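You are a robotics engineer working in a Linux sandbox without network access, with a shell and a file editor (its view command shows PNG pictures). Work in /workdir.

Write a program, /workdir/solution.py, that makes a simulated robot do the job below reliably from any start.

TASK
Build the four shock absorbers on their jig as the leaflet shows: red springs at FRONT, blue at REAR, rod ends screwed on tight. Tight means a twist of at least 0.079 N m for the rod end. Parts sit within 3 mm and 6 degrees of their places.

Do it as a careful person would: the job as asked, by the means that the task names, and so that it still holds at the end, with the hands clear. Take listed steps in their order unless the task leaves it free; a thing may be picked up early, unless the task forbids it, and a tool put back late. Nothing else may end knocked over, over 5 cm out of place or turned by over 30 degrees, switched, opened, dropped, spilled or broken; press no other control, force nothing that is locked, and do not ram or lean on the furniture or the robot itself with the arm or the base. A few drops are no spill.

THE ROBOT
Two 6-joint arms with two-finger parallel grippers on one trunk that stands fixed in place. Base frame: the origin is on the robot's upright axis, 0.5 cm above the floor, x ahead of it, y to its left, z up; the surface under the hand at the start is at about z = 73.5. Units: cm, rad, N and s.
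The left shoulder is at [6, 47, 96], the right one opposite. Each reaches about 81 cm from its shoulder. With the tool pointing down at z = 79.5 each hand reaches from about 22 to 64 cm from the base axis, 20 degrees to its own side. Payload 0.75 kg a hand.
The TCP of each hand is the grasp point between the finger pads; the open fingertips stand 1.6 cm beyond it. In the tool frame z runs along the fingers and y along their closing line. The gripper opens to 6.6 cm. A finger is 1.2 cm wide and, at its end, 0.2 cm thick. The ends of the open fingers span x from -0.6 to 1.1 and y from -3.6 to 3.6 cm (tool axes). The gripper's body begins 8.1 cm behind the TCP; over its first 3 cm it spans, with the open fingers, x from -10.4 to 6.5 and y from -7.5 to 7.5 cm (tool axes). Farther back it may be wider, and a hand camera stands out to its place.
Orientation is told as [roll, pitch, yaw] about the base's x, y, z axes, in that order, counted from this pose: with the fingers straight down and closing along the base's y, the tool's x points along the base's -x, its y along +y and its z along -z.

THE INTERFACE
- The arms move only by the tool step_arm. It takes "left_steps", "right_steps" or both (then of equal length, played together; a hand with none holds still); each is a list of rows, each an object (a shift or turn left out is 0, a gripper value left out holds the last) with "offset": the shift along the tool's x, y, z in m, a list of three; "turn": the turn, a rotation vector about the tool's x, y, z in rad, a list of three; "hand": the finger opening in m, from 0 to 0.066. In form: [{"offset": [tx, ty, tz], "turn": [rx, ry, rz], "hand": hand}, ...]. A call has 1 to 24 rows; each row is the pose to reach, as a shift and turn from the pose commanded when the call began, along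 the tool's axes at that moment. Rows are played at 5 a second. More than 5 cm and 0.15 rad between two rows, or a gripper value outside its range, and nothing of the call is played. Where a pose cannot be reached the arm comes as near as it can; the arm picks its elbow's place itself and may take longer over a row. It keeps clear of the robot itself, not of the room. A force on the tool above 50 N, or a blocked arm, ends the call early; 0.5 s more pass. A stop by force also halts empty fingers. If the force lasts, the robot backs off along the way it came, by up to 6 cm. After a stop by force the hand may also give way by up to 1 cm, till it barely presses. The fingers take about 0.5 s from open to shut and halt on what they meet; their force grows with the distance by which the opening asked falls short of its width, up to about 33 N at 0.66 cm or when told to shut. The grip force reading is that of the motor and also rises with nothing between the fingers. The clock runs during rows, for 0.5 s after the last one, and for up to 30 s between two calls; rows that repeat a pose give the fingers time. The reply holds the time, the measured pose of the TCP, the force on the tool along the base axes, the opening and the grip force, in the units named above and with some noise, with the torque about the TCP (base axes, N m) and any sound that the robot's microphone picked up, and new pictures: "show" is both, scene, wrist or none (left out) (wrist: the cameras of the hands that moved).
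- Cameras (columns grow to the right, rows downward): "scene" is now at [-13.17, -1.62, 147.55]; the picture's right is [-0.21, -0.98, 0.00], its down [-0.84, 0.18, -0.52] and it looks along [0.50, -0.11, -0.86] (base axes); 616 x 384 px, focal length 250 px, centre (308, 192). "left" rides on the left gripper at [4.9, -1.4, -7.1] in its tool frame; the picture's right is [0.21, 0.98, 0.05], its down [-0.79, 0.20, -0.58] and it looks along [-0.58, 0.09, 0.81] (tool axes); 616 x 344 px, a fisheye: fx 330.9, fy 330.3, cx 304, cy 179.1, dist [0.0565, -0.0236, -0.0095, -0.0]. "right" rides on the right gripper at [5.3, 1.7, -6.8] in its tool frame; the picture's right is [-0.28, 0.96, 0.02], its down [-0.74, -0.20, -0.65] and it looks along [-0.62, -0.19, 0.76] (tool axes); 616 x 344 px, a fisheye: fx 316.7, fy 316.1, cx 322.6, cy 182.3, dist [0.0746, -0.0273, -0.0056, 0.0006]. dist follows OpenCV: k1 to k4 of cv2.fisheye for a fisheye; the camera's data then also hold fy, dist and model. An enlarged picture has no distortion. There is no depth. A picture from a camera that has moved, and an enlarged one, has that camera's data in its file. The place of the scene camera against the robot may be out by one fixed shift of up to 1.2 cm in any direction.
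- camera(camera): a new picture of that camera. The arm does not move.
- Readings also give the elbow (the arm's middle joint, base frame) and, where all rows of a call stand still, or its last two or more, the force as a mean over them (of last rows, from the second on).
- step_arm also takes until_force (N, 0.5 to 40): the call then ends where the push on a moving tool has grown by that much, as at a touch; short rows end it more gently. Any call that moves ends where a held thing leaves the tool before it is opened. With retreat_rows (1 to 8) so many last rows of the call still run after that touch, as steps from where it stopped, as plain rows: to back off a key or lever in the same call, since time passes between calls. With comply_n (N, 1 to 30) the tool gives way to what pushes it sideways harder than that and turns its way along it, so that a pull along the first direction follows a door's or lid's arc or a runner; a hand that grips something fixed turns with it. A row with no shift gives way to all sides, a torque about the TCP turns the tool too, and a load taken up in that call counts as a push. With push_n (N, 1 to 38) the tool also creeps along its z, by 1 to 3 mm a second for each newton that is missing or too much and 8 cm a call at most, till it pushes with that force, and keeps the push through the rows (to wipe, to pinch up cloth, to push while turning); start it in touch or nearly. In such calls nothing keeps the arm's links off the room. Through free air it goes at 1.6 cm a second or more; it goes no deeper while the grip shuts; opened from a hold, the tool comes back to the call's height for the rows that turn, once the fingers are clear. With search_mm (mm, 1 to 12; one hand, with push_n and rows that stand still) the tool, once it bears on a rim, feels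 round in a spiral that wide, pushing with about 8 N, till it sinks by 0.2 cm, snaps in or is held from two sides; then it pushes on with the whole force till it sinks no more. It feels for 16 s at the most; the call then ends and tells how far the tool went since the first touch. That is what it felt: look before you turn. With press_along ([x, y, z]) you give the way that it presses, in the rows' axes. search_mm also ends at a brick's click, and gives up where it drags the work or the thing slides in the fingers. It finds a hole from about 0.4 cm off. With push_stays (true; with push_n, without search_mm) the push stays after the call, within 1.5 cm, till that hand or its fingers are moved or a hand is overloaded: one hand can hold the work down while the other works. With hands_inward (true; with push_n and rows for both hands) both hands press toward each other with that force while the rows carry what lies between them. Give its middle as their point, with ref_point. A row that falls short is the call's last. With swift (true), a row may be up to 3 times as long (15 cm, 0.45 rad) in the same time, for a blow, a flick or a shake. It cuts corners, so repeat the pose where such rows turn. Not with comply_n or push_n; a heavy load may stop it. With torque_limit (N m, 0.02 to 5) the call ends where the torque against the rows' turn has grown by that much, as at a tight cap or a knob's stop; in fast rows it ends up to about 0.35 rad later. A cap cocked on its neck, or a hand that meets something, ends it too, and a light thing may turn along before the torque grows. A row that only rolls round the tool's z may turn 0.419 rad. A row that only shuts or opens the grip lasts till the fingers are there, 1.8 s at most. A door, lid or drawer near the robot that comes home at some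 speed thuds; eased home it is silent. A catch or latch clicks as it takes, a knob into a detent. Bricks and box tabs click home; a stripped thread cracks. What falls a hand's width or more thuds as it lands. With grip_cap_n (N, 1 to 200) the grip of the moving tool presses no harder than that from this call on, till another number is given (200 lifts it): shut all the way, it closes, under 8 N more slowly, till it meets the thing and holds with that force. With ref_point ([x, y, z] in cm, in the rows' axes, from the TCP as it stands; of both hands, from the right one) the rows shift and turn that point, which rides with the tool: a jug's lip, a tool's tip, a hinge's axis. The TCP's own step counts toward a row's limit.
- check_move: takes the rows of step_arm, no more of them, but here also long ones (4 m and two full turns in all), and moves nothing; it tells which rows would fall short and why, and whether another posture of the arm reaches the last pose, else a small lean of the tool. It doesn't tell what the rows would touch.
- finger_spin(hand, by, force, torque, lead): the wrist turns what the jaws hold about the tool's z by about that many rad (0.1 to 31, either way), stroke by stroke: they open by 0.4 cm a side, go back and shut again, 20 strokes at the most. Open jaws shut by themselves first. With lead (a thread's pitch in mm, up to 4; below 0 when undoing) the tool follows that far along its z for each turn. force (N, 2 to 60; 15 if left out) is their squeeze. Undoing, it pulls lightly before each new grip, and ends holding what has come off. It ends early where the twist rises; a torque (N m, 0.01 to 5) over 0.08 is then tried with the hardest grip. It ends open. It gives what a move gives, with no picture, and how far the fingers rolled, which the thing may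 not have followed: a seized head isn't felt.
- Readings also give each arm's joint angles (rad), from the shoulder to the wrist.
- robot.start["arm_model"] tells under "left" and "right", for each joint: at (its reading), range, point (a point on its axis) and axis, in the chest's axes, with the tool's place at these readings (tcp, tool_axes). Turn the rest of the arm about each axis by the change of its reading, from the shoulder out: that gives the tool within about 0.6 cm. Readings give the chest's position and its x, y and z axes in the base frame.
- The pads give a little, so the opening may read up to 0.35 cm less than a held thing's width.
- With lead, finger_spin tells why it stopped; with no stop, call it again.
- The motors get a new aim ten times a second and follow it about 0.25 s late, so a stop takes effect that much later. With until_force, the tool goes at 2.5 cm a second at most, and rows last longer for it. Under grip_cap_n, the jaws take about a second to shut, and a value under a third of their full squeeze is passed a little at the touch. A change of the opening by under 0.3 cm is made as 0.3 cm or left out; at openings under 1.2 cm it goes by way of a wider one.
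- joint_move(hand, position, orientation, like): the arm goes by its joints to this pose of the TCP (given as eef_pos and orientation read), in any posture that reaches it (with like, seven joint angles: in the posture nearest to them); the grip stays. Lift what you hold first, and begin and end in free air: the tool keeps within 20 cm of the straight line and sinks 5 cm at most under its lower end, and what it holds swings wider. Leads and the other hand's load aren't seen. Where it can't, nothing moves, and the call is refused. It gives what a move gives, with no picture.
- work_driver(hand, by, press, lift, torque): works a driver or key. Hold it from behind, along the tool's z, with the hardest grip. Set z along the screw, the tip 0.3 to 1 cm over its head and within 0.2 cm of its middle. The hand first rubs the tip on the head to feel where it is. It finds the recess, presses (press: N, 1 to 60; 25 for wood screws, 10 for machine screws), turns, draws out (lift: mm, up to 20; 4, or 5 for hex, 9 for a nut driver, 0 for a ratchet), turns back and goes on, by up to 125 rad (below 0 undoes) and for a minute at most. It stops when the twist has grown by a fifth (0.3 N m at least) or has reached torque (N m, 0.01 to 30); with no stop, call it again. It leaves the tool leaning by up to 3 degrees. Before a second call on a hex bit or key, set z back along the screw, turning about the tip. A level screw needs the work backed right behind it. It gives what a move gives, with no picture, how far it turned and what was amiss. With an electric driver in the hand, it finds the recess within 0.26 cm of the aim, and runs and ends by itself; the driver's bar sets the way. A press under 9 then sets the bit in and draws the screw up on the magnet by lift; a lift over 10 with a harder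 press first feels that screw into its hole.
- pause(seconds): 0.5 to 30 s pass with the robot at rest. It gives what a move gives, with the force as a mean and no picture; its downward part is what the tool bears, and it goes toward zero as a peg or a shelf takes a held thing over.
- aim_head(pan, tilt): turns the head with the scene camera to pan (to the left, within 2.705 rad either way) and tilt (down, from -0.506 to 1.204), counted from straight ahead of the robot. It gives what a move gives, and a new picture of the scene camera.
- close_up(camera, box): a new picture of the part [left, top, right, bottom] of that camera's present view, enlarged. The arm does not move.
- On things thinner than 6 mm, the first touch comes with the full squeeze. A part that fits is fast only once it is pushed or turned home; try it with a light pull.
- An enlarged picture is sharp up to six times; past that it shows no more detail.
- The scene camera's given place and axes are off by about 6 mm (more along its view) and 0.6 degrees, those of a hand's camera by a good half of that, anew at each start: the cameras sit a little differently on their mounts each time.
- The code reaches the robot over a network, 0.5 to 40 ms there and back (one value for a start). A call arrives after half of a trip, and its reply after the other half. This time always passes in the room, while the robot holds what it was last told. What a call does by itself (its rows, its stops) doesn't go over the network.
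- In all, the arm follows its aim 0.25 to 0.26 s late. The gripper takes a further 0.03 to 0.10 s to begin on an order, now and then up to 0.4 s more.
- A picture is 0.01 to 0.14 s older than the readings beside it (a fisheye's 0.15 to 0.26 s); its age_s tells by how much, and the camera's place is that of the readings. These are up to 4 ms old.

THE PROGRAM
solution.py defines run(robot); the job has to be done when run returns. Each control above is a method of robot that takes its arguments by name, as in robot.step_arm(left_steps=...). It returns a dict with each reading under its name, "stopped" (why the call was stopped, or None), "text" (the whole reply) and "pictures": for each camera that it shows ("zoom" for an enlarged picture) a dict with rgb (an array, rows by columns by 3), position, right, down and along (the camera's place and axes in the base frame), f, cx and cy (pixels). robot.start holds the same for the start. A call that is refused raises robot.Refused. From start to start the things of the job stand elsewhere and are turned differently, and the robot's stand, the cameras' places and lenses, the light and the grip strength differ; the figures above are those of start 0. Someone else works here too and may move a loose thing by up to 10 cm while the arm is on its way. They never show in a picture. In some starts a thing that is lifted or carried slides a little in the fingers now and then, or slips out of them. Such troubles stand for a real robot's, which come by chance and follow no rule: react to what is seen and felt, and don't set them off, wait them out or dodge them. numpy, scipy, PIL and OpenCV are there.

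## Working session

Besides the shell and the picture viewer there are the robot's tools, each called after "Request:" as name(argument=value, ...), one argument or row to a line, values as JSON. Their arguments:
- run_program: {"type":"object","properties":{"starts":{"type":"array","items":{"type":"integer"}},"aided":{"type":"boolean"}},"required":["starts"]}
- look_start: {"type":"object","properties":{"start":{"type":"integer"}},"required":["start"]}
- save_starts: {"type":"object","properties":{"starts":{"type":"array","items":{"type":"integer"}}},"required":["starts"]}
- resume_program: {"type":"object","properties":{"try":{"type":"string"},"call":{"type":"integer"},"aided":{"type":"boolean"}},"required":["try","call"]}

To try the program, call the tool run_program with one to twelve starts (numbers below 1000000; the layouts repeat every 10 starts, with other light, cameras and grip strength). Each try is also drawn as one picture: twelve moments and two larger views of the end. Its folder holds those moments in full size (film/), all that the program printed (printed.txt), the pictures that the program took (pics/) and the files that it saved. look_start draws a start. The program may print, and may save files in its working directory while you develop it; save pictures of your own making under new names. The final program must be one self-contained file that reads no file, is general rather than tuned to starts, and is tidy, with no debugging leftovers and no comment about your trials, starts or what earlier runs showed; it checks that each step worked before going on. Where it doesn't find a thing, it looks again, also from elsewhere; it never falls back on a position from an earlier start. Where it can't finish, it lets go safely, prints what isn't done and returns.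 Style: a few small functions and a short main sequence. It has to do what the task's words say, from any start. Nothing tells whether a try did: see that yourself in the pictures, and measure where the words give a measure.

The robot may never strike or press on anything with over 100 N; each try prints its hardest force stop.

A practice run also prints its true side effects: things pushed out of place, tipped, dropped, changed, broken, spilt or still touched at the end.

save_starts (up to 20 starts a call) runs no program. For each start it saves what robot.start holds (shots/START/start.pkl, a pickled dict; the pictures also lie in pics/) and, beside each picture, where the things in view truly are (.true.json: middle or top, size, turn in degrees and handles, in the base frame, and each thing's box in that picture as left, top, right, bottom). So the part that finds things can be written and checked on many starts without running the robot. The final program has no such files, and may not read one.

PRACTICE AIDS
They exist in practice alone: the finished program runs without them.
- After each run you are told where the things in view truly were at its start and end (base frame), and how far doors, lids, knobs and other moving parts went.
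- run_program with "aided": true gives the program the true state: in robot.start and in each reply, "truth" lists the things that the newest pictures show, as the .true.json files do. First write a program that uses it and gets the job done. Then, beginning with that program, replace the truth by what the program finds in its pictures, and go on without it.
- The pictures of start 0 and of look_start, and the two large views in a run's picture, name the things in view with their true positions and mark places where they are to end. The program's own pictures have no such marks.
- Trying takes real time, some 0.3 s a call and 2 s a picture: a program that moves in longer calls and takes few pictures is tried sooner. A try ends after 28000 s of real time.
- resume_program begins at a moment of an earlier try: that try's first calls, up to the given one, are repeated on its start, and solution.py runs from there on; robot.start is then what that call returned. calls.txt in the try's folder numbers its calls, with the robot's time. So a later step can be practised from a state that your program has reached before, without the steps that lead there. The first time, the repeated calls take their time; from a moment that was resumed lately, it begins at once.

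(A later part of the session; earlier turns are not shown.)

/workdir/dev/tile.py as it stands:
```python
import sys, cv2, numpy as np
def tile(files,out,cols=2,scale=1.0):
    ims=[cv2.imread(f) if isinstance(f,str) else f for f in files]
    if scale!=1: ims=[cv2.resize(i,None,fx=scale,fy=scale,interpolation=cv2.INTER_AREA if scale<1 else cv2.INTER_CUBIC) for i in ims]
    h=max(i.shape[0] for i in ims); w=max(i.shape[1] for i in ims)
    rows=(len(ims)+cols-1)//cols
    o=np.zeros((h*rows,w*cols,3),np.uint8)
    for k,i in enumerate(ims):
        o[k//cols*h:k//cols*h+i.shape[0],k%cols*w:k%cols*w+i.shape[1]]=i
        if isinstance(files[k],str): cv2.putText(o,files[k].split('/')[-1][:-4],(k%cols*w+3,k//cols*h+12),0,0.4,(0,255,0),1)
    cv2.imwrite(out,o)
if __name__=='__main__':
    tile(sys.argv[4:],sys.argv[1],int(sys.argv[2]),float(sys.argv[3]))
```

Request:
run_program(
  starts=[52,54,56,57,58,59,61,53],
  aided=true,
)

```text
start 52: the program ran to its end; ended at 2615 s after 1816 calls; force stops 0; side effects: none; picture: runs/051_start52/film.png
truly, at the start (base frame, cm): damper middle [34.8, 21.8, 80.0], turned -41.0 degrees; preload collar middle [55.4, -16.7, 74.7], turned -168.0 degrees; red coil spring middle [46.7, 13.3, 77.1], turned -40.0 degrees; yellow spring cup middle [38.0, -18.3, 74.9], turned 67.0 degrees; damper middle [40.5, 19.9, 80.0], turned 45.0 degrees; preload collar middle [30.2, -30.5, 74.7], turned -161.0 degrees; red coil spring middle [56.4, -4.1, 77.1], turned 115.0 degrees; yellow spring cup middle [56.6, -21.5, 74.9], turned -149.0 degrees; damper middle [32.9, 16.1, 80.0], turned -117.0 degrees; preload collar middle [52.1, -43.7, 74.7], turned -114.0 degrees; blue coil spring middle [60.9, 24.9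, 77.1], turned 83.0 degrees; yellow spring cup middle [67.2, -27.7, 74.9], turned 107.0 degrees; damper middle [38.6, 14.2, 80.0], turned 31.0 degrees; preload collar middle [58.4, -49.0, 74.7], turned 88.0 degrees; blue coil spring middle [53.0, 16.7, 77.1], turned -101.0 degrees; yellow spring cup middle [67.0, -35.5, 74.9], turned 114.0 degrees
truly, at the end (base frame, cm): damper middle [48.0, -18.4, 80.1], turned -96.0 degrees; preload collar middle [48.0, -18.4, 77.6], turned 136.0 degrees; red coil spring middle [48.7, -5.2, 80.8], turned -79.0 degrees; yellow spring cup middle [48.6, -5.2, 83.8], turned 100.0 degrees; damper middle [48.9, 1.4, 80.1], turned 85.0 degrees; preload collar middle [48.9, 1.4, 77.6], turned 92.0 degrees; red coil spring middle [48.9, 1.4, 80.8], turned 99.0 degrees; yellow spring cup middle [48.0, -18.4, 83.8], turned 53.0 degrees; damper middle [48.6, -5.2, 80.1], turned -96.0 degrees; preload collar middle [48.6, -5.2, 77.6], turned -28.0 degrees; blue coil spring middle [48.1, -18.4, 80.8], turned -32.0 degrees; damper middle [48.3, -11.8, 80.1], turned 87.0 degrees; preload collar middle [48.3, -11.8, 77.6], turned -102.0 degrees; blue coil spring middle [48.3, -11.7, 80.8], turned -74.0 degrees; rod end middle [48.0, -18.4, 85.5], turned -118.0 degrees; rod end middle [48.3, -11.8, 85.5], turned -163.0 degrees
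Setback: the cup does not show in its seat @ 737 ready cup 2
Setback: the rod end is not where it was expected @ 1462 rod end 3 try 0
Setback: no rod end can be picked up @ 1485 rod end 3 try 1
Setback: the rod end is not where it was expected @ 1590 rod end 3 try 2
! done @ 1798 screw 3
real time 2871 cpu 460 sim 2615 @ 1798 screw 3

start 54: the program ran to its end; ended at 2191 s after 1631 calls; force stops 0; side effects: none; picture: runs/051_start54/film.png
truly, at the start (base frame, cm): damper middle [46.4, 26.2, 81.0], turned -148.0 degrees; preload collar middle [42.4, -47.5, 75.0], turned -163.0 degrees; red coil spring middle [60.0, -0.5, 77.7], turned 88.0 degrees; yellow spring cup middle [41.5, -10.1, 75.2], turned -71.0 degrees; damper middle [53.1, 24.4, 81.0], turned 30.0 degrees; preload collar middle [67.4, -32.4, 75.0], turned 88.0 degrees; red coil spring middle [67.6, 9.9, 77.7], turned -71.0 degrees; yellow spring cup middle [58.8, -9.1, 75.2], turned 66.0 degrees; damper middle [44.6, 19.6, 81.0], turned -49.0 degrees; preload collar middle [64.0, -23.0, 75.0], turned -86.0 degrees; blue coil spring middle [53.6, 33.4, 77.7], turned 132.0 degrees; yellow spring cup middle [52.9, -45.7, 75.2], turned 170.0 degrees; damper middle [51.3, 17.8, 81.0], turned -15.0 degrees; preload collar middle [31.0, -29.6, 75.0], turned 132.0 degrees; blue coil spring middle [59.6, 5.1, 77.7], turned -71.0 degrees; yellow spring cup middle [57.0, -34.8, 75.2], turned -15.0 degrees
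truly, at the end (base frame, cm): damper middle [49.4, -9.6, 81.2], turned -95.0 degrees; preload collar middle [49.4, -9.7, 78.3], turned 85.0 degrees; red coil spring middle [49.7, -2.1, 82.0], turned 174.0 degrees; yellow spring cup middle [49.7, -2.1, 85.3], turned 11.0 degrees; damper middle [49.9, 5.4, 81.2], turned -94.0 degrees; preload collar middle [49.6, -2.1, 78.3], turned 142.0 degrees; red coil spring middle [50.0, 5.4, 82.0], turned -41.0 degrees; yellow spring cup middle [49.9, 5.4, 85.3], turned 77.0 degrees; damper middle [49.2, -17.1, 81.2], turned -95.0 degrees; preload collar middle [49.2, -17.1, 78.3], turned -92.0 degrees; blue coil spring middle [49.4, -9.6, 82.0], turned 136.0 degrees; yellow spring cup middle [49.1, -17.1, 85.3], turned -82.0 degrees; damper middle [49.6, -2.1, 81.2], turned -95.0 degrees; preload collar middle [49.9, 5.4, 78.3], turned 1.0 degrees; blue coil spring middle [49.1, -17.0, 82.0], turned 10.0 degrees; yellow spring cup middle [49.4, -9.6, 85.3], turned 25.0 degrees
Setback: the red spring is not where it was expected @ 641 red spring 0 try 0
Setback: the cup does not show in its seat @ 956 ready cup 3
Setback: the rod end is not in the left hand @ 1318 rod end 0 try 0
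Setback: the cup is not where it was expected @ 1392 screw 0
Setback: the cup is not where it was expected @ 1402 screw 0
Setback: the cup is not where it was expected @ 1412 screw 0
Setback: the cup is not where it was expected @ 1422 screw 0
Setback: the cup is not where it was expected @ 1432 screw 0
Setback: the cup is not where it was expected @ 1442 screw 0
Setback: the cup is not where it was expected @ 1452 screw 0
Not done: shock absorber 1 from the front, from its rod end on. @ 1608 screw 3
! done @ 1608 screw 3
real time 2314 cpu 345 sim 2191 @ 1608 screw 3

start 56: the program ran to its end; ended at 2422 s after 1787 calls; force stops 0; side effects: none; picture: runs/051_start56/film.png
truly, at the start (base frame, cm): damper middle [44.5, 31.6, 79.3], turned -21.0 degrees; preload collar middle [61.3, -16.2, 74.1], turned 76.0 degrees; red coil spring middle [59.8, 36.0, 76.4], turned 154.0 degrees; yellow spring cup middle [41.9, -3.5, 74.2], turned -125.0 degrees; damper middle [48.6, 36.0, 79.3], turned -147.0 degrees; preload collar middle [54.5, -30.3, 74.1], turned -11.0 degrees; red coil spring middle [65.4, 21.2, 76.4], turned -118.0 degrees; yellow spring cup middle [60.8, 6.1, 74.2], turned 76.0 degrees; damper middle [48.9, 27.5, 79.3], turned -95.0 degrees; preload collar middle [61.4, -36.6, 74.1], turned 14.0 degrees; blue coil spring middle [66.4, 7.6, 76.4], turned -59.0 degrees; yellow spring cup middle [62.2, -7.4, 74.2], turned 71.0 degrees; damper middle [53.0, 31.8, 79.3], turned 63.0 degrees; preload collar middle [48.3, -40.5, 74.1], turned -66.0 degrees; blue coil spring middle [60.0, 17.2, 76.4], turned -104.0 degrees; yellow spring cup middle [32.7, -18.7, 74.2], turned 130.0 degrees
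truly, at the end (base frame, cm): damper middle [55.3, -7.2, 79.5], turned -91.0 degrees; preload collar middle [55.3, -7.2, 77.0], turned 147.0 degrees; red coil spring middle [54.6, 12.4, 80.2], turned 71.0 degrees; yellow spring cup middle [54.8, 5.9, 83.1], turned -158.0 degrees; damper middle [54.9, 5.9, 79.5], turned -88.0 degrees; preload collar middle [54.9, 5.9, 77.0], turned -14.0 degrees; red coil spring middle [54.9, 5.9, 80.2], turned -137.0 degrees; yellow spring cup middle [54.7, 12.5, 83.1], turned -94.0 degrees; damper middle [54.7, 12.5, 79.5], turned 91.0 degrees; preload collar middle [55.1, -0.6, 77.0], turned 150.0 degrees; blue coil spring middle [55.1, -0.7, 80.2], turned -149.0 degrees; yellow spring cup middle [55.3, -7.2, 83.1], turned 128.0 degrees; damper middle [55.1, -0.6, 79.5], turned 91.0 degrees; preload collar middle [54.7, 12.4, 77.0], turned -146.0 degrees; blue coil spring middle [55.3, -7.2, 80.2], turned 165.0 degrees; yellow spring cup middle [55.1, -0.6, 83.1], turned 160.0 degrees
Setback: the blue spring is not where it was expected @ 726 blue spring 3 try 0
Setback: the left arm cannot reach that far @ 782 ready blue spring 3
Setback: the cup does not show in its seat @ 961 ready cup 0
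Setback: the cup does not show in its seat @ 1001 ready cup 3
Setback: the cup is not where it was expected @ 1265 screw 2
Setback: the cup is not where it was expected @ 1280 screw 2
Setback: the left arm cannot reach that far @ 1298 screw 2
Setback: the left arm cannot reach that far @ 1318 screw 2
Setback: the cup is not where it was expected @ 1333 screw 2
Setback: the cup is not where it was expected @ 1347 screw 2
Setback: the cup is not where it was expected @ 1361 screw 2
Setback: the cup is not where it was expected @ 1375 screw 2
Setback: no hand gets hold of the rod end so that it can be fitted @ 1392 rod end 0 try 0
Setback: no hand gets hold of the rod end so that it can be fitted @ 1401 rod end 0 try 1
Setback: no hand gets hold of the rod end so that it can be fitted @ 1406 rod end 0 try 2
Not done: shock absorber 3 from the front, from its rod end on. @ 1775 screw 3
! done @ 1775 screw 3
real time 2586 cpu 400 sim 2422 @ 1775 screw 3

start 57: the program ran to its end; ended at 1932 s after 1510 calls; force stops 0; side effects: none; picture: runs/051_start57/film.png
truly, at the start (base frame, cm): damper middle [40.0, 5.2, 79.7], turned -71.0 degrees; preload collar middle [37.0, -11.8, 73.8], turned 58.0 degrees; red coil spring middle [58.3, -0.3, 76.4], turned 148.0 degrees; yellow spring cup middle [61.7, -40.2, 73.9], turned -128.0 degrees; damper middle [46.5, 7.4, 79.7], turned -27.0 degrees; preload collar middle [43.1, -31.7, 73.8], turned 159.0 degrees; red coil spring middle [46.8, 14.7, 76.4], turned 34.0 degrees; yellow spring cup middle [49.9, -64.7, 73.9], turned -145.0 degrees; damper middle [42.2, -1.3, 79.7], turned 2.0 degrees; preload collar middle [62.0, -33.0, 73.8], turned -102.0 degrees; blue coil spring middle [68.3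, -21.7, 76.4], turned -41.0 degrees; yellow spring cup middle [31.2, -60.0, 73.9], turned 104.0 degrees; damper middle [48.7, 1.0, 79.7], turned 127.0 degrees; preload collar middle [63.3, -48.8, 73.8], turned 46.0 degrees; blue coil spring middle [63.0, -2.8, 76.4], turned 64.0 degrees; yellow spring cup middle [64.0, -24.3, 73.9], turned -87.0 degrees
truly, at the end (base frame, cm): damper middle [51.4, -11.4, 79.9], turned -91.0 degrees; preload collar middle [51.7, -18.9, 77.1], turned 58.0 degrees; red coil spring middle [51.7, -18.9, 80.7], turned 87.0 degrees; yellow spring cup middle [61.7, -40.2, 73.9], turned -128.0 degrees; damper middle [52.3, -33.8, 79.9], turned -88.0 degrees; preload collar middle [52.0, -26.4, 77.1], turned 174.0 degrees; red coil spring middle [51.4, -11.4, 80.7], turned -92.0 degrees; yellow spring cup middle [52.0, -26.3, 84.0], turned -57.0 degrees; damper middle [51.7, -18.9, 79.9], turned -91.0 degrees; preload collar middle [52.3, -33.9, 77.1], turned -131.0 degrees; blue coil spring middle [52.0, -26.4, 80.7], turned -13.0 degrees; yellow spring cup middle [51.7, -18.9, 84.0], turned -168.0 degrees; damper middle [52.0, -26.4, 79.9], turned 89.0 degrees; blue coil spring middle [52.2, -33.8, 80.7], turned 68.0 degrees; yellow spring cup middle [51.4, -11.4, 84.0], turned -62.0 degrees; rod end middle [48.3, -39.8, 74.9], turned -137.0 degrees
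Setback: the collar is not where it was expected @ 244 collar 1 try 0
Setback: the red spring does not show over its place @ 482 ready red spring 0
Setback: the red spring does not show over its place @ 515 ready red spring 0
Setback: the cup does not show in its seat @ 729 ready cup 2
Setback: the cup is not where it was expected @ 815 cup 3 try 0
Setback: the cup is not where it was expected @ 851 cup 3 try 1
Setback: the cup is not where it was expected @ 888 cup 3 try 2
Setback: the cup is not where it was expected @ 924 cup 3 try 3
Setback: the cup is not where it was expected @ 960 cup 3 try 4
Setback: the cup is not where it was expected @ 999 cup 3 try 5
Setback: the cup is not where it was expected @ 1034 cup 3 try 6
Setback: the cup is not where it was expected @ 1069 cup 3 try 7
Not done: shock absorber 4 from the front, from its cup on. @ 1501 screw 0
! done @ 1501 screw 0
real time 2162 cpu 381 sim 1932 @ 1501 screw 0

start 58: the program ran to its end; ended at 2042 s after 1501 calls; force stops 0; side effects: none; picture: runs/051_start58/film.png
truly, at the start (base frame, cm): damper middle [43.0, 20.4, 80.3], turned 40.0 degrees; preload collar middle [62.5, -7.0, 75.0], turned 161.0 degrees; red coil spring middle [69.0, 23.3, 77.3], turned -162.0 degrees; yellow spring cup middle [61.0, -39.8, 75.1], turned 77.0 degrees; damper middle [48.7, 22.5, 80.3], turned -147.0 degrees; preload collar middle [30.8, -16.2, 75.0], turned 91.0 degrees; red coil spring middle [62.1, 24.8, 77.3], turned -94.0 degrees; yellow spring cup middle [57.2, -10.5, 75.1], turned 0.0 degrees; damper middle [45.2, 14.7, 80.3], turned 143.0 degrees; preload collar middle [66.7, -23.5, 75.0], turned 61.0 degrees; blue coil spring middle [60.0, -1.7, 77.3], turned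 5.0 degrees; yellow spring cup middle [36.7, -6.7, 75.1], turned 50.0 degrees; damper middle [50.8, 16.8, 80.3], turned -22.0 degrees; preload collar middle [66.7, -37.5, 75.0], turned -46.0 degrees; blue coil spring middle [66.5, 2.3, 77.3], turned -117.0 degrees; yellow spring cup middle [31.5, -5.7, 75.1], turned -26.0 degrees
truly, at the end (base frame, cm): damper middle [49.4, -10.1, 80.4], turned 83.0 degrees; preload collar middle [62.5, -7.0, 75.0], turned 161.0 degrees; red coil spring middle [69.0, 23.3, 77.3], turned -162.0 degrees; yellow spring cup middle [48.9, -16.8, 84.1], turned 171.0 degrees; damper middle [48.9, -16.7, 80.4], turned 84.0 degrees; preload collar middle [49.9, -3.5, 77.9], turned 130.0 degrees; red coil spring middle [49.9, -3.5, 81.1], turned -127.0 degrees; yellow spring cup middle [30.1, 3.9, 75.1], turned 1.0 degrees; damper middle [49.9, -3.5, 80.4], turned 87.0 degrees; preload collar middle [48.9, -16.7, 77.9], turned -100.0 degrees; blue coil spring middle [49.4, -10.2, 81.1], turned -124.0 degrees; yellow spring cup middle [49.4, -10.1, 84.1], turned 129.0 degrees; damper middle [40.3, 10.4, 75.6], turned 175.0 degrees; preload collar middle [49.4, -10.1, 77.9], turned 79.0 degrees; blue coil spring middle [48.9, -16.8, 81.1], turned 120.0 degrees; yellow spring cup middle [49.9, -3.5, 84.1], turned 22.0 degrees
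Setback: the left arm cannot reach that far @ 509 ready collar 0
Setback: the damper is not where it was expected @ 611 damper 0 try 0
Setback: the damper is not where it was expected @ 620 damper 0 try 1
Setback: the damper is not where it was expected @ 631 damper 0 try 2
Setback: the damper is not where it was expected @ 641 damper 0 try 3
Setback: the damper is not where it was expected @ 652 damper 0 try 4
Setback: the damper is not where it was expected @ 663 damper 0 try 5
Setback: the damper is not where it was expected @ 674 damper 0 try 6
Setback: the damper is not where it was expected @ 682 damper 0 try 7
Setback: the damper is not where it was expected @ 695 damper 0 try 7
Not done: shock absorber 1 from the front, from its damper on. @ 1487 screw 3
! done @ 1487 screw 3
real time 2219 cpu 347 sim 2042 @ 1487 screw 3

start 59: the program ran to its end; ended at 2248 s after 1674 calls; force stops 2, the hardest at 55 N; side effects: none; picture: runs/051_start59/film.png
truly, at the start (base frame, cm): damper middle [42.5, 29.2, 79.2], turned -36.0 degrees; preload collar middle [34.5, -35.6, 73.6], turned -155.0 degrees; red coil spring middle [71.9, 17.6, 76.1], turned 79.0 degrees; yellow spring cup middle [39.5, 1.7, 73.8], turned 130.0 degrees; damper middle [48.3, 26.7, 79.2], turned -113.0 degrees; preload collar middle [37.5, -4.7, 73.6], turned -65.0 degrees; red coil spring middle [56.3, 18.0, 76.1], turned -113.0 degrees; yellow spring cup middle [56.8, -42.1, 73.8], turned 103.0 degrees; damper middle [39.9, 23.3, 79.2], turned -6.0 degrees; preload collar middle [60.1, -33.8, 73.6], turned 158.0 degrees; blue coil spring middle [56.8, 6.8, 76.1], turned -19.0 degrees; yellow spring cup middle [57.1, -14.7, 73.8], turned -171.0 degrees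; damper middle [45.8, 20.8, 79.2], turned -5.0 degrees; preload collar middle [37.6, -14.1, 73.6], turned -85.0 degrees; blue coil spring middle [62.7, 43.0, 76.1], turned -112.0 degrees; yellow spring cup middle [62.0, -21.5, 73.8], turned 153.0 degrees
truly, at the end (base frame, cm): damper middle [50.2, 3.4, 79.4], turned 87.0 degrees; preload collar middle [50.3, 10.4, 76.7], turned 82.0 degrees; red coil spring middle [50.3, 10.4, 80.1], turned 47.0 degrees; yellow spring cup middle [50.1, 3.4, 83.2], turned 48.0 degrees; damper middle [50.3, 10.4, 79.4], turned -92.0 degrees; preload collar middle [50.1, -3.6, 76.7], turned 14.0 degrees; red coil spring middle [50.1, 3.4, 80.1], turned -125.0 degrees; yellow spring cup middle [50.0, -10.6, 83.2], turned -138.0 degrees; damper middle [50.0, -10.6, 79.4], turned -93.0 degrees; preload collar middle [50.0, -10.6, 76.7], turned -153.0 degrees; blue coil spring middle [50.1, -3.5, 80.1], turned -132.0 degrees; yellow spring cup middle [50.2, 10.4, 83.2], turned 157.0 degrees; damper middle [50.1, -3.6, 79.4], turned -93.0 degrees; preload collar middle [50.2, 3.4, 76.7], turned -66.0 degrees; blue coil spring middle [50.0, -10.6, 80.1], turned 163.0 degrees; rod end middle [50.0, -10.6, 85.0], turned 172.0 degrees
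Setback: the cup is not where it was expected @ 815 cup 3 try 0
Setback: the cup does not show in its seat @ 865 ready cup 3
Setback: the right arm was stopped: stopped in row 8 (right hand): the force on the tool passed its limit at 5 @ 1229 rod end 0 try 0
Setback: the left arm was stopped: stopped (left hand): the force on the tool passed its limit at 55 N (the re @ 1234 rod end 0 try 1
Setback: the rod end is not where it was expected @ 1260 rod end 0 try 2
Setback: there is no place for the rod end @ 1268 rod end 0 try 3
Setback: the rod end is not where it was expected @ 1285 rod end 0 try 4
Setback: the rod end is not where it was expected @ 1305 rod end 0 try 5
Setback: the rod end is not where it was expected @ 1327 rod end 0 try 6
Setback: the right arm cannot reach that far @ 1466 ready rod end 0
Setback: the left arm cannot reach that far @ 1526 ready rod end 3
Not done: shock absorber 1 from the front, from its rod end on. @ 1648 screw 3
! done @ 1648 screw 3
real time 2340 cpu 342 sim 2248 @ 1648 screw 3

start 61: the program ran to its end; ended at 2156 s after 1566 calls; force stops 0; side effects: none; picture: runs/051_start61/film.png
truly, at the start (base frame, cm): damper middle [36.8, 17.1, 80.7], turned -158.0 degrees; red coil spring middle [56.0, 15.3, 77.7], turned -48.0 degrees; yellow spring cup middle [63.9, -39.0, 75.4], turned 142.0 degrees; damper middle [43.0, 17.9, 80.7], turned -122.0 degrees; preload collar middle [66.4, -24.6, 75.3], turned 149.0 degrees; red coil spring middle [62.2, 1.8, 77.7], turned -42.0 degrees; yellow spring cup middle [56.8, -37.3, 75.4], turned -12.0 degrees; damper middle [37.6, 10.9, 80.7], turned -22.0 degrees; preload collar middle [52.6, -41.0, 75.3], turned -19.0 degrees; blue coil spring middle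 [50.9, 28.7, 77.7], turned -145.0 degrees; yellow spring cup middle [72.1, -21.2, 75.4], turned -157.0 degrees; damper middle [43.8, 11.7, 80.7], turned 143.0 degrees; preload collar middle [65.0, -7.9, 75.3], turned -88.0 degrees; blue coil spring middle [52.3, 24.6, 77.7], turned -109.0 degrees; yellow spring cup middle [42.5, -10.2, 75.4], turned -178.0 degrees; rod end middle [51.3, -23.8, 75.3], turned -56.0 degrees
truly, at the end (base frame, cm): damper middle [53.6, -10.2, 80.9], turned -86.0 degrees; preload collar middle [53.9, -17.0, 78.3], turned 165.0 degrees; red coil spring middle [53.4, -3.3, 81.6], turned -63.0 degrees; yellow spring cup middle [53.3, 3.6, 84.7], turned -143.0 degrees; damper middle [53.2, 3.6, 80.9], turned -88.0 degrees; preload collar middle [53.4, -3.3, 78.3], turned 110.0 degrees; red coil spring middle [53.2, 3.6, 81.6], turned 16.0 degrees; yellow spring cup middle [53.7, -10.2, 84.7], turned 69.0 degrees; damper middle [53.4, -3.3, 80.9], turned 94.0 degrees; preload collar middle [53.3, 3.5, 78.3], turned 46.0 degrees; blue coil spring middle [53.6, -10.2, 81.6], turned -171.0 degrees; yellow spring cup middle [53.9, -17.0, 84.7], turned -164.0 degrees; damper middle [53.9, -17.0, 80.9], turned 91.0 degrees; blue coil spring middle [53.9, -17.0, 81.6], turned 139.0 degrees; yellow spring cup middle [53.4, -3.3, 84.7], turned -164.0 degrees; rod end middle [53.9, -17.0, 86.4], turned 178.0 degrees
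Setback: the collar is not where it was expected @ 359 collar 1 try 0
! done @ 1551 screw 3
real time 2355 cpu 296 sim 2156 @ 1551 screw 3

start 53: the program crashed; ended at 3750 s after 2616 calls; force stops 0; side effects: none; picture: runs/051_start53/film.png
truly, at the start (base frame, cm): damper middle [35.1, 21.8, 79.7], turned 126.0 degrees; preload collar middle [36.0, -1.5, 74.5], turned -165.0 degrees; red coil spring middle [63.6, 25.5, 76.8], turned -84.0 degrees; yellow spring cup middle [42.9, -22.1, 74.6], turned 166.0 degrees; damper middle [41.1, 22.2, 79.7], turned -24.0 degrees; preload collar middle [59.7, -14.4, 74.5], turned -46.0 degrees; red coil spring middle [53.3, 10.3, 76.8], turned -111.0 degrees; yellow spring cup middle [43.5, -46.3, 74.6], turned -37.0 degrees; damper middle [35.5, 15.8, 79.7], turned 122.0 degrees; preload collar middle [31.1, -10.7, 74.5], turned -107.0 degrees; blue coil spring middle [61.9, 5.0, 76.8], turned 48.0 degrees; yellow spring cup middle [63.7, -23.1, 74.6], turned 131.0 degrees; damper middle [41.5, 16.2, 79.7], turned 158.0 degrees; preload collar middle [65.4, -11.1, 74.5], turned 126.0 degrees; blue coil spring middle [53.3, 19.7, 76.8], turned -92.0 degrees; yellow spring cup middle [40.4, -9.1, 74.6], turned -82.0 degrees
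truly, at the end (base frame, cm): damper middle [47.0, -12.3, 79.9], turned 88.0 degrees; preload collar middle [47.1, -5.8, 77.4], turned 161.0 degrees; red coil spring middle [47.3, 0.8, 80.6], turned -22.0 degrees; yellow spring cup middle [47.1, -5.8, 83.5], turned -125.0 degrees; damper middle [47.3, 0.8, 79.9], turned 90.0 degrees; preload collar middle [47.0, -12.4, 77.4], turned -47.0 degrees; red coil spring middle [47.4, 7.4, 80.6], turned -99.0 degrees; yellow spring cup middle [47.4, 7.4, 83.5], turned 108.0 degrees; damper middle [47.1, -5.8, 79.9], turned 88.0 degrees; preload collar middle [47.3, 0.8, 77.4], turned -7.0 degrees; blue coil spring middle [47.0, -12.3, 80.6], turned 91.0 degrees; yellow spring cup middle [47.0, -12.3, 83.5], turned -140.0 degrees; damper middle [47.4, 7.4, 79.9], turned 87.0 degrees; blue coil spring middle [47.1, -5.8, 80.6], turned -141.0 degrees; yellow spring cup middle [47.2, 0.8, 83.5], turned 162.0 degrees; rod end middle [47.4, 7.4, 85.2], turned -137.0 degrees
Setback: no rod end can be picked up @ 1307 rod end 3 try 0
Setback: no rod end can be picked up @ 1326 rod end 3 try 1
Setback: no rod end can be picked up @ 1343 rod end 3 try 2
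Setback: no rod end can be picked up @ 1360 rod end 3 try 3
Setback: no rod end can be picked up @ 1377 rod end 3 try 4
Setback: no rod end can be picked up @ 1448 rod end 3 try 0
Setback: no rod end can be picked up @ 1465 rod end 3 try 1
Setback: the blue spring is not where it was expected @ 1533 blue spring 3 try 0
Setback: the blue spring is not where it was expected @ 1581 blue spring 3 try 1
Setback: the blue spring is not where it was expected @ 1630 blue spring 3 try 2
Setback: the cup is not where it was expected @ 1694 cup 3 try 0
Setback: no rod end can be picked up @ 1754 rod end 3 try 0
Setback: no rod end can be picked up @ 1771 rod end 3 try 1
Setback: no rod end can be picked up @ 1788 rod end 3 try 2
Setback: the cup is not where it was expected @ 1874 cup 3 try 0
Setback: no cup can be picked up @ 1945 cup 3 try 1
Setback: no rod end can be picked up @ 2003 rod end 3 try 0
Setback: no rod end can be picked up @ 2020 rod end 3 try 1
Setback: no cup can be picked up @ 2178 cup 3 try 0
Setback: no blue spring can be picked up @ 2248 blue spring 3 try 0
Setback: the blue spring is not where it was expected @ 2292 blue spring 3 try 1
Setback: no blue spring can be picked up @ 2364 blue spring 3 try 2
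Setback: the blue spring is not where it was expected @ 2409 blue spring 3 try 3
Setback: no blue spring can be picked up @ 2483 blue spring 3 try 4
Setback: no rod end can be picked up @ 2594 rod end 3 try 0
```

```bash
cd /workdir/dev; cat lg; cat v.py; cat p.py; cat mv.py; ./lg 051_start54 "rod end 0 try 0" 60 | cut -c1-220
```

```text
#!/bin/sh
# lg run [from-pattern] [lines]
grep -v '^  File\|^    [a-z_]*[a-z_][a-z_.(]\|^  *[~^][~^]\|^Traceback\|^$\|^<run' /workdir/runs/$1*/log.txt | sed -n "/${2:-jig}/,\$p" | sed 's/  */ /g;s/\[ /[/g;s/ \]/]/g' | cut -c1-170 | head -${3:-40}
# v.py run call0 call1 [name]
from lib import *
R,C=load(sys.argv[1]); calls=eval(sys.argv[2]); rs=[r for r in R if r['call'] in calls and 'view' in r]
ims=[]; size=int(sys.argv[3]) if len(sys.argv)>3 else 400
for c in sorted({r['call'] for r in rs}):
    g=[r for r in rs if r['call']==c]; v=unpack(g[0]['view']); k=size/v.size.max(); im=cv2.resize(gm(v),None,fx=k,fy=k,interpolation=cv2.INTER_AREA)
    for r,col in zip([r for r in g if 'found' in r],[(0,255,0),(255,0,255),(0,255,255),(255,255,0)]):
        for u in (v.project(v.outline(ut(r['found']),[ut(o) for o in r.get('others',())])[0])+.5)*k:
            if 0<=u[0]<im.shape[1] and 0<=u[1]<im.shape[0] and len(sys.argv)<5: im[int(u[1]),int(u[0])]=col
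    cam=g[0].get('cam',g[0].get('side',''))
    if cam!='scene' and v.camera[2,1]>0: im=im[::-1,::-1].copy()
    cv2.putText(im,'%d %s '%(c,cam[:1])+' '.join('%.2f'%r.get('share',0) for r in g),(3,14),0,.5,(255,0,255),1); ims.append(im)
tile(ims,'a.png',min(len(ims),2000//size))
# p.py run calls [size]: raw pictures by call number
import sys,glob,cv2,numpy as np,json,os
from tile import tile
d=sorted(glob.glob('/workdir/runs/'+sys.argv[1]+'*'))[-1]; size=int(sys.argv[3]) if len(sys.argv)>3 else 330; ims=[]
fs=sorted((f for f in glob.glob(d+'/pics/*_zoom.png')),key=lambda f:int(os.path.basename(f).split('_')[0]))
cs=[int(l.split()[0]) for l in open(d+'/calls.txt') if 'close_up' in l]; F=dict(zip(cs[::-1],fs[::-1]))
for c in eval(sys.argv[2]):
    if c in F:
        f=F[c]; im=cv2.imread(f); k=size/max(im.shape[:2]); im=cv2.resize((255*(im/255.)**.7).astype(np.uint8),None,fx=k,fy=k,interpolation=cv2.INTER_AREA)
        if json.load(open(f[:-4]+'.json'))['down'][2]>0: im=im[::-1,::-1].copy()
        cv2.putText(im,str(c),(3,14),0,.5,(255,0,255),1); ims.append(im)
tile(ims,'a.png',min(len(ims),1700//size))
# mv.py run from to [name]: truth near calls
import pickle,sys
S=pickle.load(open(f'../runs/{sys.argv[1]}/seen.pkl','rb'))
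for n,t,T in S:
    if int(sys.argv[2])<=n<=int(sys.argv[3]): print(n,t,[(x['name'][:9],x['centre'],x.get('tilt')) for x in T if len(sys.argv)<5 or sys.argv[4] in x['name']])
-- rod end 0 try 0 call 1275 t 1683
fetch rod end 3.58
take right rod end [90. 54.] 0.4 [42.88 -31.88 76.3] off [0.14 0.11 -0.16] miss [0.05 -0.02 -0.01] 1.46 q2 0.97 1284
 load moved [0.1 0.08 -0.06] 4.0 0.8 1286
 plan right 0 inf 1.03
 hand over 10.32
 load moved [-0.44 0.22 0.08] 5.0 0.78 1294
take left rod end [345. -172.] 0.4 [32.95 -1.14 90.67] off [-0.05 -0.03 -0.09] miss [0.84 0.53 0.03] 0.47 q2 1.00 1306
 load moved [-0.13 -0.31 0.11] 6.0 0.19 1309
 plan left 0 inf 1.03
 hand over 2.85
Setback: the rod end is not in the left hand
-- rod end 0 try 1 call 1318 t 1775
seat cup 0 [-0.01 -0.02 0.] 0.83 0.83 1325
strip [41.36 -31.37 74.85] [0.65 0.65 0.54 0.42 0.33 0.32 0.4 0.33]
examine [50.85 -26.82 75.42] [0.36 0.02 -0.27] [98. 98. 1.] 1.31 1347
examine [25.56 -7.49 75.58] [0.18 -0.11 -0.19] [86. 91. 5.] 1.27 1350
fetch rod end 1.23
take left rod end [0. 83.] 1.85 [25.72 -7.44 75.3] off [-0.03 0.16 -0.08] miss [-0. -0.04 0.06] 0.65 q2 0.62 1361
 plan left 0 0.15 1.03
-- ready rod end 0 call 1363 t 1827
 r [-0.14 -0.04 1.44] 0.7 0.88 [0. 0.] l [-0.22 -0.63 1.03] 0.78 0.54 [0. 0.] => [-0.44 -0.53 1.49] err [0.08 0.21 0.05] 1373
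 r [0.09 0.32 0.18] 0.7 0.86 [-0. -0.] l [-0.07 -0.02 0.22] 0.77 0.75 [-0. -0.] => [-0.11 0. 0.24] err [-0.01 0.03 0.06] 1378
 peck [-0.02 -0.04 -0.46]
 r [0.2 0.32 -0.54] 0.74 0.84 [-0. -0.] l [-0.04 -0.02 -0.49] 0.74 0.68 [-0. -0.] => [-0.02 -0.03 -0.48] err [-0.01 0.02 0.08] 1381
seat rod end 0 [-0.02 0. 0.4] 0.75 0.75 1387
-- screw 0 call 1387 t 1856
Setback: the cup is not where it was expected
 sigma=(1, 1, 1, lean, lean, turn), centre=thing.middle))
-- rod end 0 try 2 call 1392 t 1863
seat rod end 0 [-0.03 -0.03 0.4] 0.76 0.76 1398
-- screw 0 call 1398 t 1871
Setback: the cup is not where it was expected
 sigma=(1, 1, 1, lean, lean, turn), centre=thing.middle))
-- rod end 0 try 3 call 1402 t 1877
seat rod end 0 [-0.03 -0.03 0.4] 0.77 0.77 1408
-- screw 0 call 1408 t 1886
Setback: the cup is not where it was expected
 sigma=(1, 1, 1, lean, lean, turn), centre=thing.middle))
-- rod end 0 try 4 call 1412 t 1892
seat rod end 0 [-0.03 -0.03 0.41] 0.77 0.77 1418
-- screw 0 call 1418 t 1900
Setback: the cup is not where it was expected
 sigma=(1, 1, 1, lean, lean, turn), centre=thing.middle))
-- rod end 0 try 5 call 1422 t 1906
seat rod end 0 [-0.03 -0.03 0.4] 0.75 0.75 1428
-- screw 0 call 1428 t 1914
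Setback: the cup is not where it was expected
 sigma=(1, 1, 1, lean, lean, turn), centre=thing.middle))
-- rod end 0 try 6 call 1432 t 1920
seat rod end 0 [-0.03 -0.03 0.4] 0.74 0.74 1438
-- screw 0 call 1438 t 1929
Setback: the cup is not where it was expected
 sigma=(1, 1, 1, lean, lean, turn), centre=thing.middle))
-- rod end 0 try 7 call 1442 t 1935
seat rod end 0 [-0.03 -0.03 0.4] 0.75 0.75 1448
-- screw 0 call 1448 t 1943
Setback: the cup is not where it was expected
 sigma=(1, 1, 1, lean, lean, turn), centre=thing.middle))
-- rod end 3 try 0 call 1458 t 1958
```

```bash
cd /workdir/dev; cat lib.py; python3 v.py 051_start54 '[1392,1402,1412]' 450; cp a.png a1.png; python3 v.py 051_start56 '[1265,1280,1333,1347]' 450; cp a.png a2.png; python3 v.py 051_start57 '[815,851,888,924]' 450; cp a.png a3.png; python3 -c "
import cv2,numpy as np
ims=[cv2.imread(f'a{i}.png') for i in (1,2,3)]
w=max(i.shape[1] for i in ims)
cv2.imwrite('a.png',np.vstack([np.pad(i,((0,0),(0,w-i.shape[1]),(0,0))) for i in ims]))"
```

```text
import glob,sys,pickle,time
for f in sorted(glob.glob('/workdir/src/[0-8]*.py')): exec(compile(open(f).read(),f,'exec'))
from tile import tile
np.set_printoptions(precision=3,suppress=True,linewidth=200)
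def camT(p): return pose(p['position'],Rotation.from_matrix(np.c_[p['right'],p['down'],p['along']]).as_matrix())
def draw(v,things,others=(),gain=1.4,crop=None,k=1,col=(0,255,0)):
    im=np.clip(v.rgb[:,:,::-1]*gain,0,255).astype(np.uint8).copy()
    U=np.vstack([v.project(v.outline(t,[o for o in others if o is not t])[0]) for t in things]) if things else np.zeros((0,2))
    if crop and len(U):
        c=np.clip((U.min(0)+U.max(0))/2,crop/2,v.size-crop/2); o=(c-crop/2).astype(int); im=im[o[1]:o[1]+crop,o[0]:o[0]+crop]; U=U-o
    if k!=1: im=cv2.resize(im,None,fx=k,fy=k,interpolation=cv2.INTER_CUBIC if k>1 else cv2.INTER_AREA); U=(U+.5)*k-.5
    im=im.copy()
    for u in U:
        if 0<=u[0]<im.shape[1]-1 and 0<=u[1]<im.shape[0]-1: im[int(u[1]+.5),int(u[0]+.5)]=col
    return im
def outline_all(v,thing):
    edges = thing.shape.edges
    points = apply(thing.pose, edges[:, :3] * thing.scale)
    tangents, radius = edges[:, 3:6] @ thing.pose[:3, :3].T, edges[:, 6:] * thing.scale
    toward = v.camera[:3, 3] - points
    toward -= tangents * np.sum(toward * tangents, 1, keepdims=True)
    ratio = np.clip(radius / norm(toward, axis=1, keepdims=True), -1, 1)
    points += radius * (np.cross(tangents, unit(toward)) * np.sqrt(1 - ratio ** 2) + unit(toward) * ratio)
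    return points,tangents
def shapefit(build,g,free,obs,widths=(6,4,2.5,1.5,1,1),extra=None,sig=None,gsig=0.3):
    """obs: list of dict(v,T,s,arg,others)"""
    g=np.array(g,float); free=list(free); nf=len(free); g0=g.copy()
    for w in widths:
        A=[];b=[]
        for i,o in enumerate(obs):
            v=o['v']; t=Thing(build(g,o.get('arg')),o['T'],o['s']); P,Tn=outline_all(v,t)
            keep=v.shows(v.project(P))&~v.hidden(P,[t,*o.get('others',())]); P=P[keep]; N=v.normals(P,Tn[keep]); U=v.project(P)
            off,st=v.crossings(U,N,int(3*w)+1); m=st*np.exp(-.5*(off/w)**2); j=m.argmax(1); k=np.arange(len(j)); d=off[k,j]; wt=np.sqrt(m[k,j]/(1+(d/(0.4*w))**2))/(0.4*w)
            sl=np.array([np.sum((v.project(P+1e-3*a)-U)*N,1) for a in np.eye(3)]).T/1e-3
            J=np.zeros((len(P),nf+6*len(obs))); J[:,nf+6*i:nf+6*i+6]=np.c_[sl,np.cross(P-o['T'][:3,3],sl)]
            for c,f in enumerate(free):
                g2=g.copy(); g2[f]+=1e-4; P2=outline_all(v,Thing(build(g2,o.get('arg')),o['T'],o['s']))[0][keep]; J[:,c]=np.sum((P2-P)*sl,1)/1e-4
            A.append(J*wt[:,None]); b.append(d*wt); o['q']=m[k,j].mean(); o['res']=np.median(abs(d[m[k,j]>.3]))
            Z=np.zeros((6,J.shape[1])); Z[:,nf+6*i:nf+6*i+6]=np.diag(1/np.array(sig or [1,1,1,.1,.1,.1])); A.append(Z); b.append(np.zeros(6))
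        Z=np.zeros((nf,J.shape[1])); Z[:,:nf]=np.eye(nf)/gsig; A.append(Z); b.append((g0-g)[free]/gsig)
        x=np.linalg.lstsq(np.vstack(A),np.concatenate(b),rcond=None)[0]; g[free]+=x[:nf]
        for i,o in enumerate(obs): o['T']=moved(o['T'],x[nf+6*i:nf+6*i+3],x[nf+6*i+3:nf+6*i+6])
    return g
def load(d=''):
    d=sorted(glob.glob('/workdir/runs/'+d+'*/log.pkl'))[-1]; return pickle.load(open(d,'rb'))
def unpack(p): return View(dict(p,rgb=cv2.imdecode(p['png'],1)),p['camera'].copy())
def gm(v,g=.7): return np.clip(255*(v.rgb[:,:,::-1]/255.)**g,0,255).astype(np.uint8)

SH={s.name:s for s in list(globals().values()) if isinstance(s,Shape)}
def ut(p): return p and Thing(SH[p[0]] if isinstance(p[0],str) else fingers_shape(p[0]),p[1].copy(),p[2])
def show(recs,out='a.png',cols=5,size=400,gain=1.4,key='found',dots=True):
    ims=[]
    for r in recs:
        v=unpack(r['view']); th=[ut(r[key])] if key in r and dots else []
        im=draw(v,th,[ut(o) for o in r.get('others',())],gain=gain,k=size/v.size.max())
        if r.get('cam',r.get('side'))!='scene': im=im[::-1,::-1].copy()
        cv2.putText(im,'%d %s %.2f'%(r['call'],r.get('cam',r.get('side',''))[:1],r.get('share',0)),(3,14),0,.5,(255,0,255),1); ims.append(im)
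    tile(ims,out,cols)
def pan(s):
    p=pickle.load(open('/workdir/dev/pans.pkl','rb'))[s]; return View(dict(p,rgb=cv2.imread(f'/workdir/dev/pan{s}.png')[:,:,::-1].copy()),p['camera'].copy()),p['truth']
import json
def pic(f):
    p=json.load(open(f[:-4]+'.json')); p['rgb']=cv2.imread(f)[:,:,::-1].copy(); return p
class Replay:
    def __init__(s,d): s.f=[f for f in sorted(glob.glob('/workdir/runs/'+d+'/pics/*.png')) if '/000_' not in f]
    def aim_head(s,**k): return {'pictures':{'scene':pic(s.f.pop(0))}}
    def close_up(s,**k): return {'pictures':{'zoom':pic(s.f.pop(0))}}
class Tape:
    """Plays a logged try back to the program."""
    class Refused(Exception): pass
    def __init__(s,prefix):
        d=sorted(glob.glob('/workdir/runs/'+prefix+'*/log.pkl'))[-1][:-8]; s.R,C=load(prefix); s.C={c[0]:c for c in C}; s.n=0
        s.f=[f for f in sorted(glob.glob(d+'/pics/*.png')) if '/000_' not in f]; s.start=pickle.load(open('/workdir/shots/%s/start.pkl'%d.split('start')[-1],'rb'))
    def __getattr__(s,name):
        def call(**k):
            s.n+=1
            if name=='close_up': return {'pictures':{'zoom':pic(s.f.pop(0))}}
            assert s.C[s.n][1]==name,(s.n,name); r=dict(s.C[s.n][3])
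            if name=='aim_head': r['pictures']={'scene':pic(s.f.pop(0))}
            return r
        return call
def pan2(s):
    v,_=pan(s); p=pickle.load(open('/workdir/dev/pans2.pkl','rb'))[s]; v.camera[:]=p['cam']; return v,Thing(JIG,*p['jig']),p['table'],[ut(t) for t in p['things']]
def world(s):
    w=pickle.load(open('/workdir/dev/worlds.pkl','rb'))[s]; b=Bench.__new__(Bench); b.table=w['table']; b.jig=Thing(JIG,*w['jig']); b.scale=b.jig.scale; b.top=w['top']
    b.loose=[ut(t) for t in w['loose']]; b.strips=[ut(t) for t in w['strips']]; b.fixtures=[leaflets(b)]; b.clutter=obstacle(w['clutter']); b.stacks=[[],[],[],[]]; return b
def arms_of(R,name=None):
    S=pickle.loads([r for r in R if r['tag']=='mark' and name in (None,r['name'])][0]['state']); A={}
    for d in S['arms']:
        a=Arm.__new__(Arm); vars(a).update(d); a.load=ut(a.load); A[a.side]=a
    return A,S
def ut(p): return obstacle(p[0]) if p and isinstance(p[0],np.ndarray) else p and Thing(SH[p[0]] if isinstance(p[0],str) else fingers_shape(p[0]),p[1].copy(),p[2])
def bench_at(R,name):
    A,s=arms_of(R,name); b=Bench.__new__(Bench); b.arms=list(A.values())
    b.jig=ut(s['jig']); b.scale=b.jig.scale; b.table=s['table']; b.loose=[ut(p) for p in s['loose']]; b.fixtures=[ut(p) for p in s['fixtures']]; b.stacks=[[ut(p) for p in x] for x in s['stacks']]
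    b.examined=[]; b.doubted=[]; b.failed_grasps=[]; b.tight=[]; b.top=s['top']; b.clutter=ut(s['clutter']); b.strips=[ut(p) for p in s['strips']]; return b
class SPY: n=0; clock=0
def rec(*a,**k): pass
def raw(run,call):
    import os
    d=sorted(glob.glob('/workdir/runs/'+run+'*'))[-1]
    fs=sorted((f for f in glob.glob(d+'/pics/*_zoom.png')),key=lambda f:int(os.path.basename(f).split('_')[0]))
    cs=[int(l.split()[0]) for l in open(d+'/calls.txt') if 'close_up' in l]; p=pic(dict(zip(cs[::-1],fs[::-1]))[call]); return View(p,camT(p))
def big(v,things,others=(),crop=280,k=2,g=.55):
    U=np.vstack([v.project(v.outline(t,others)[0]) for t in things]); c=np.clip((U.min(0)+U.max(0))/2,crop/2,v.size-crop/2); o=(c-crop/2).astype(int)
    im=cv2.resize(gm(v,g)[o[1]:o[1]+crop,o[0]:o[0]+crop],None,fx=k,fy=k,interpolation=cv2.INTER_CUBIC)
    for u in (U-o+.5)*k-.5: cv2.circle(im,tuple(np.round(u).astype(int).tolist()),1,(0,255,0),-1)
    return im[::-1,::-1].copy() if v.camera[2,1]>0 else im
def pt(t): return t.shape.name,t.pose.copy(),t.scale
```

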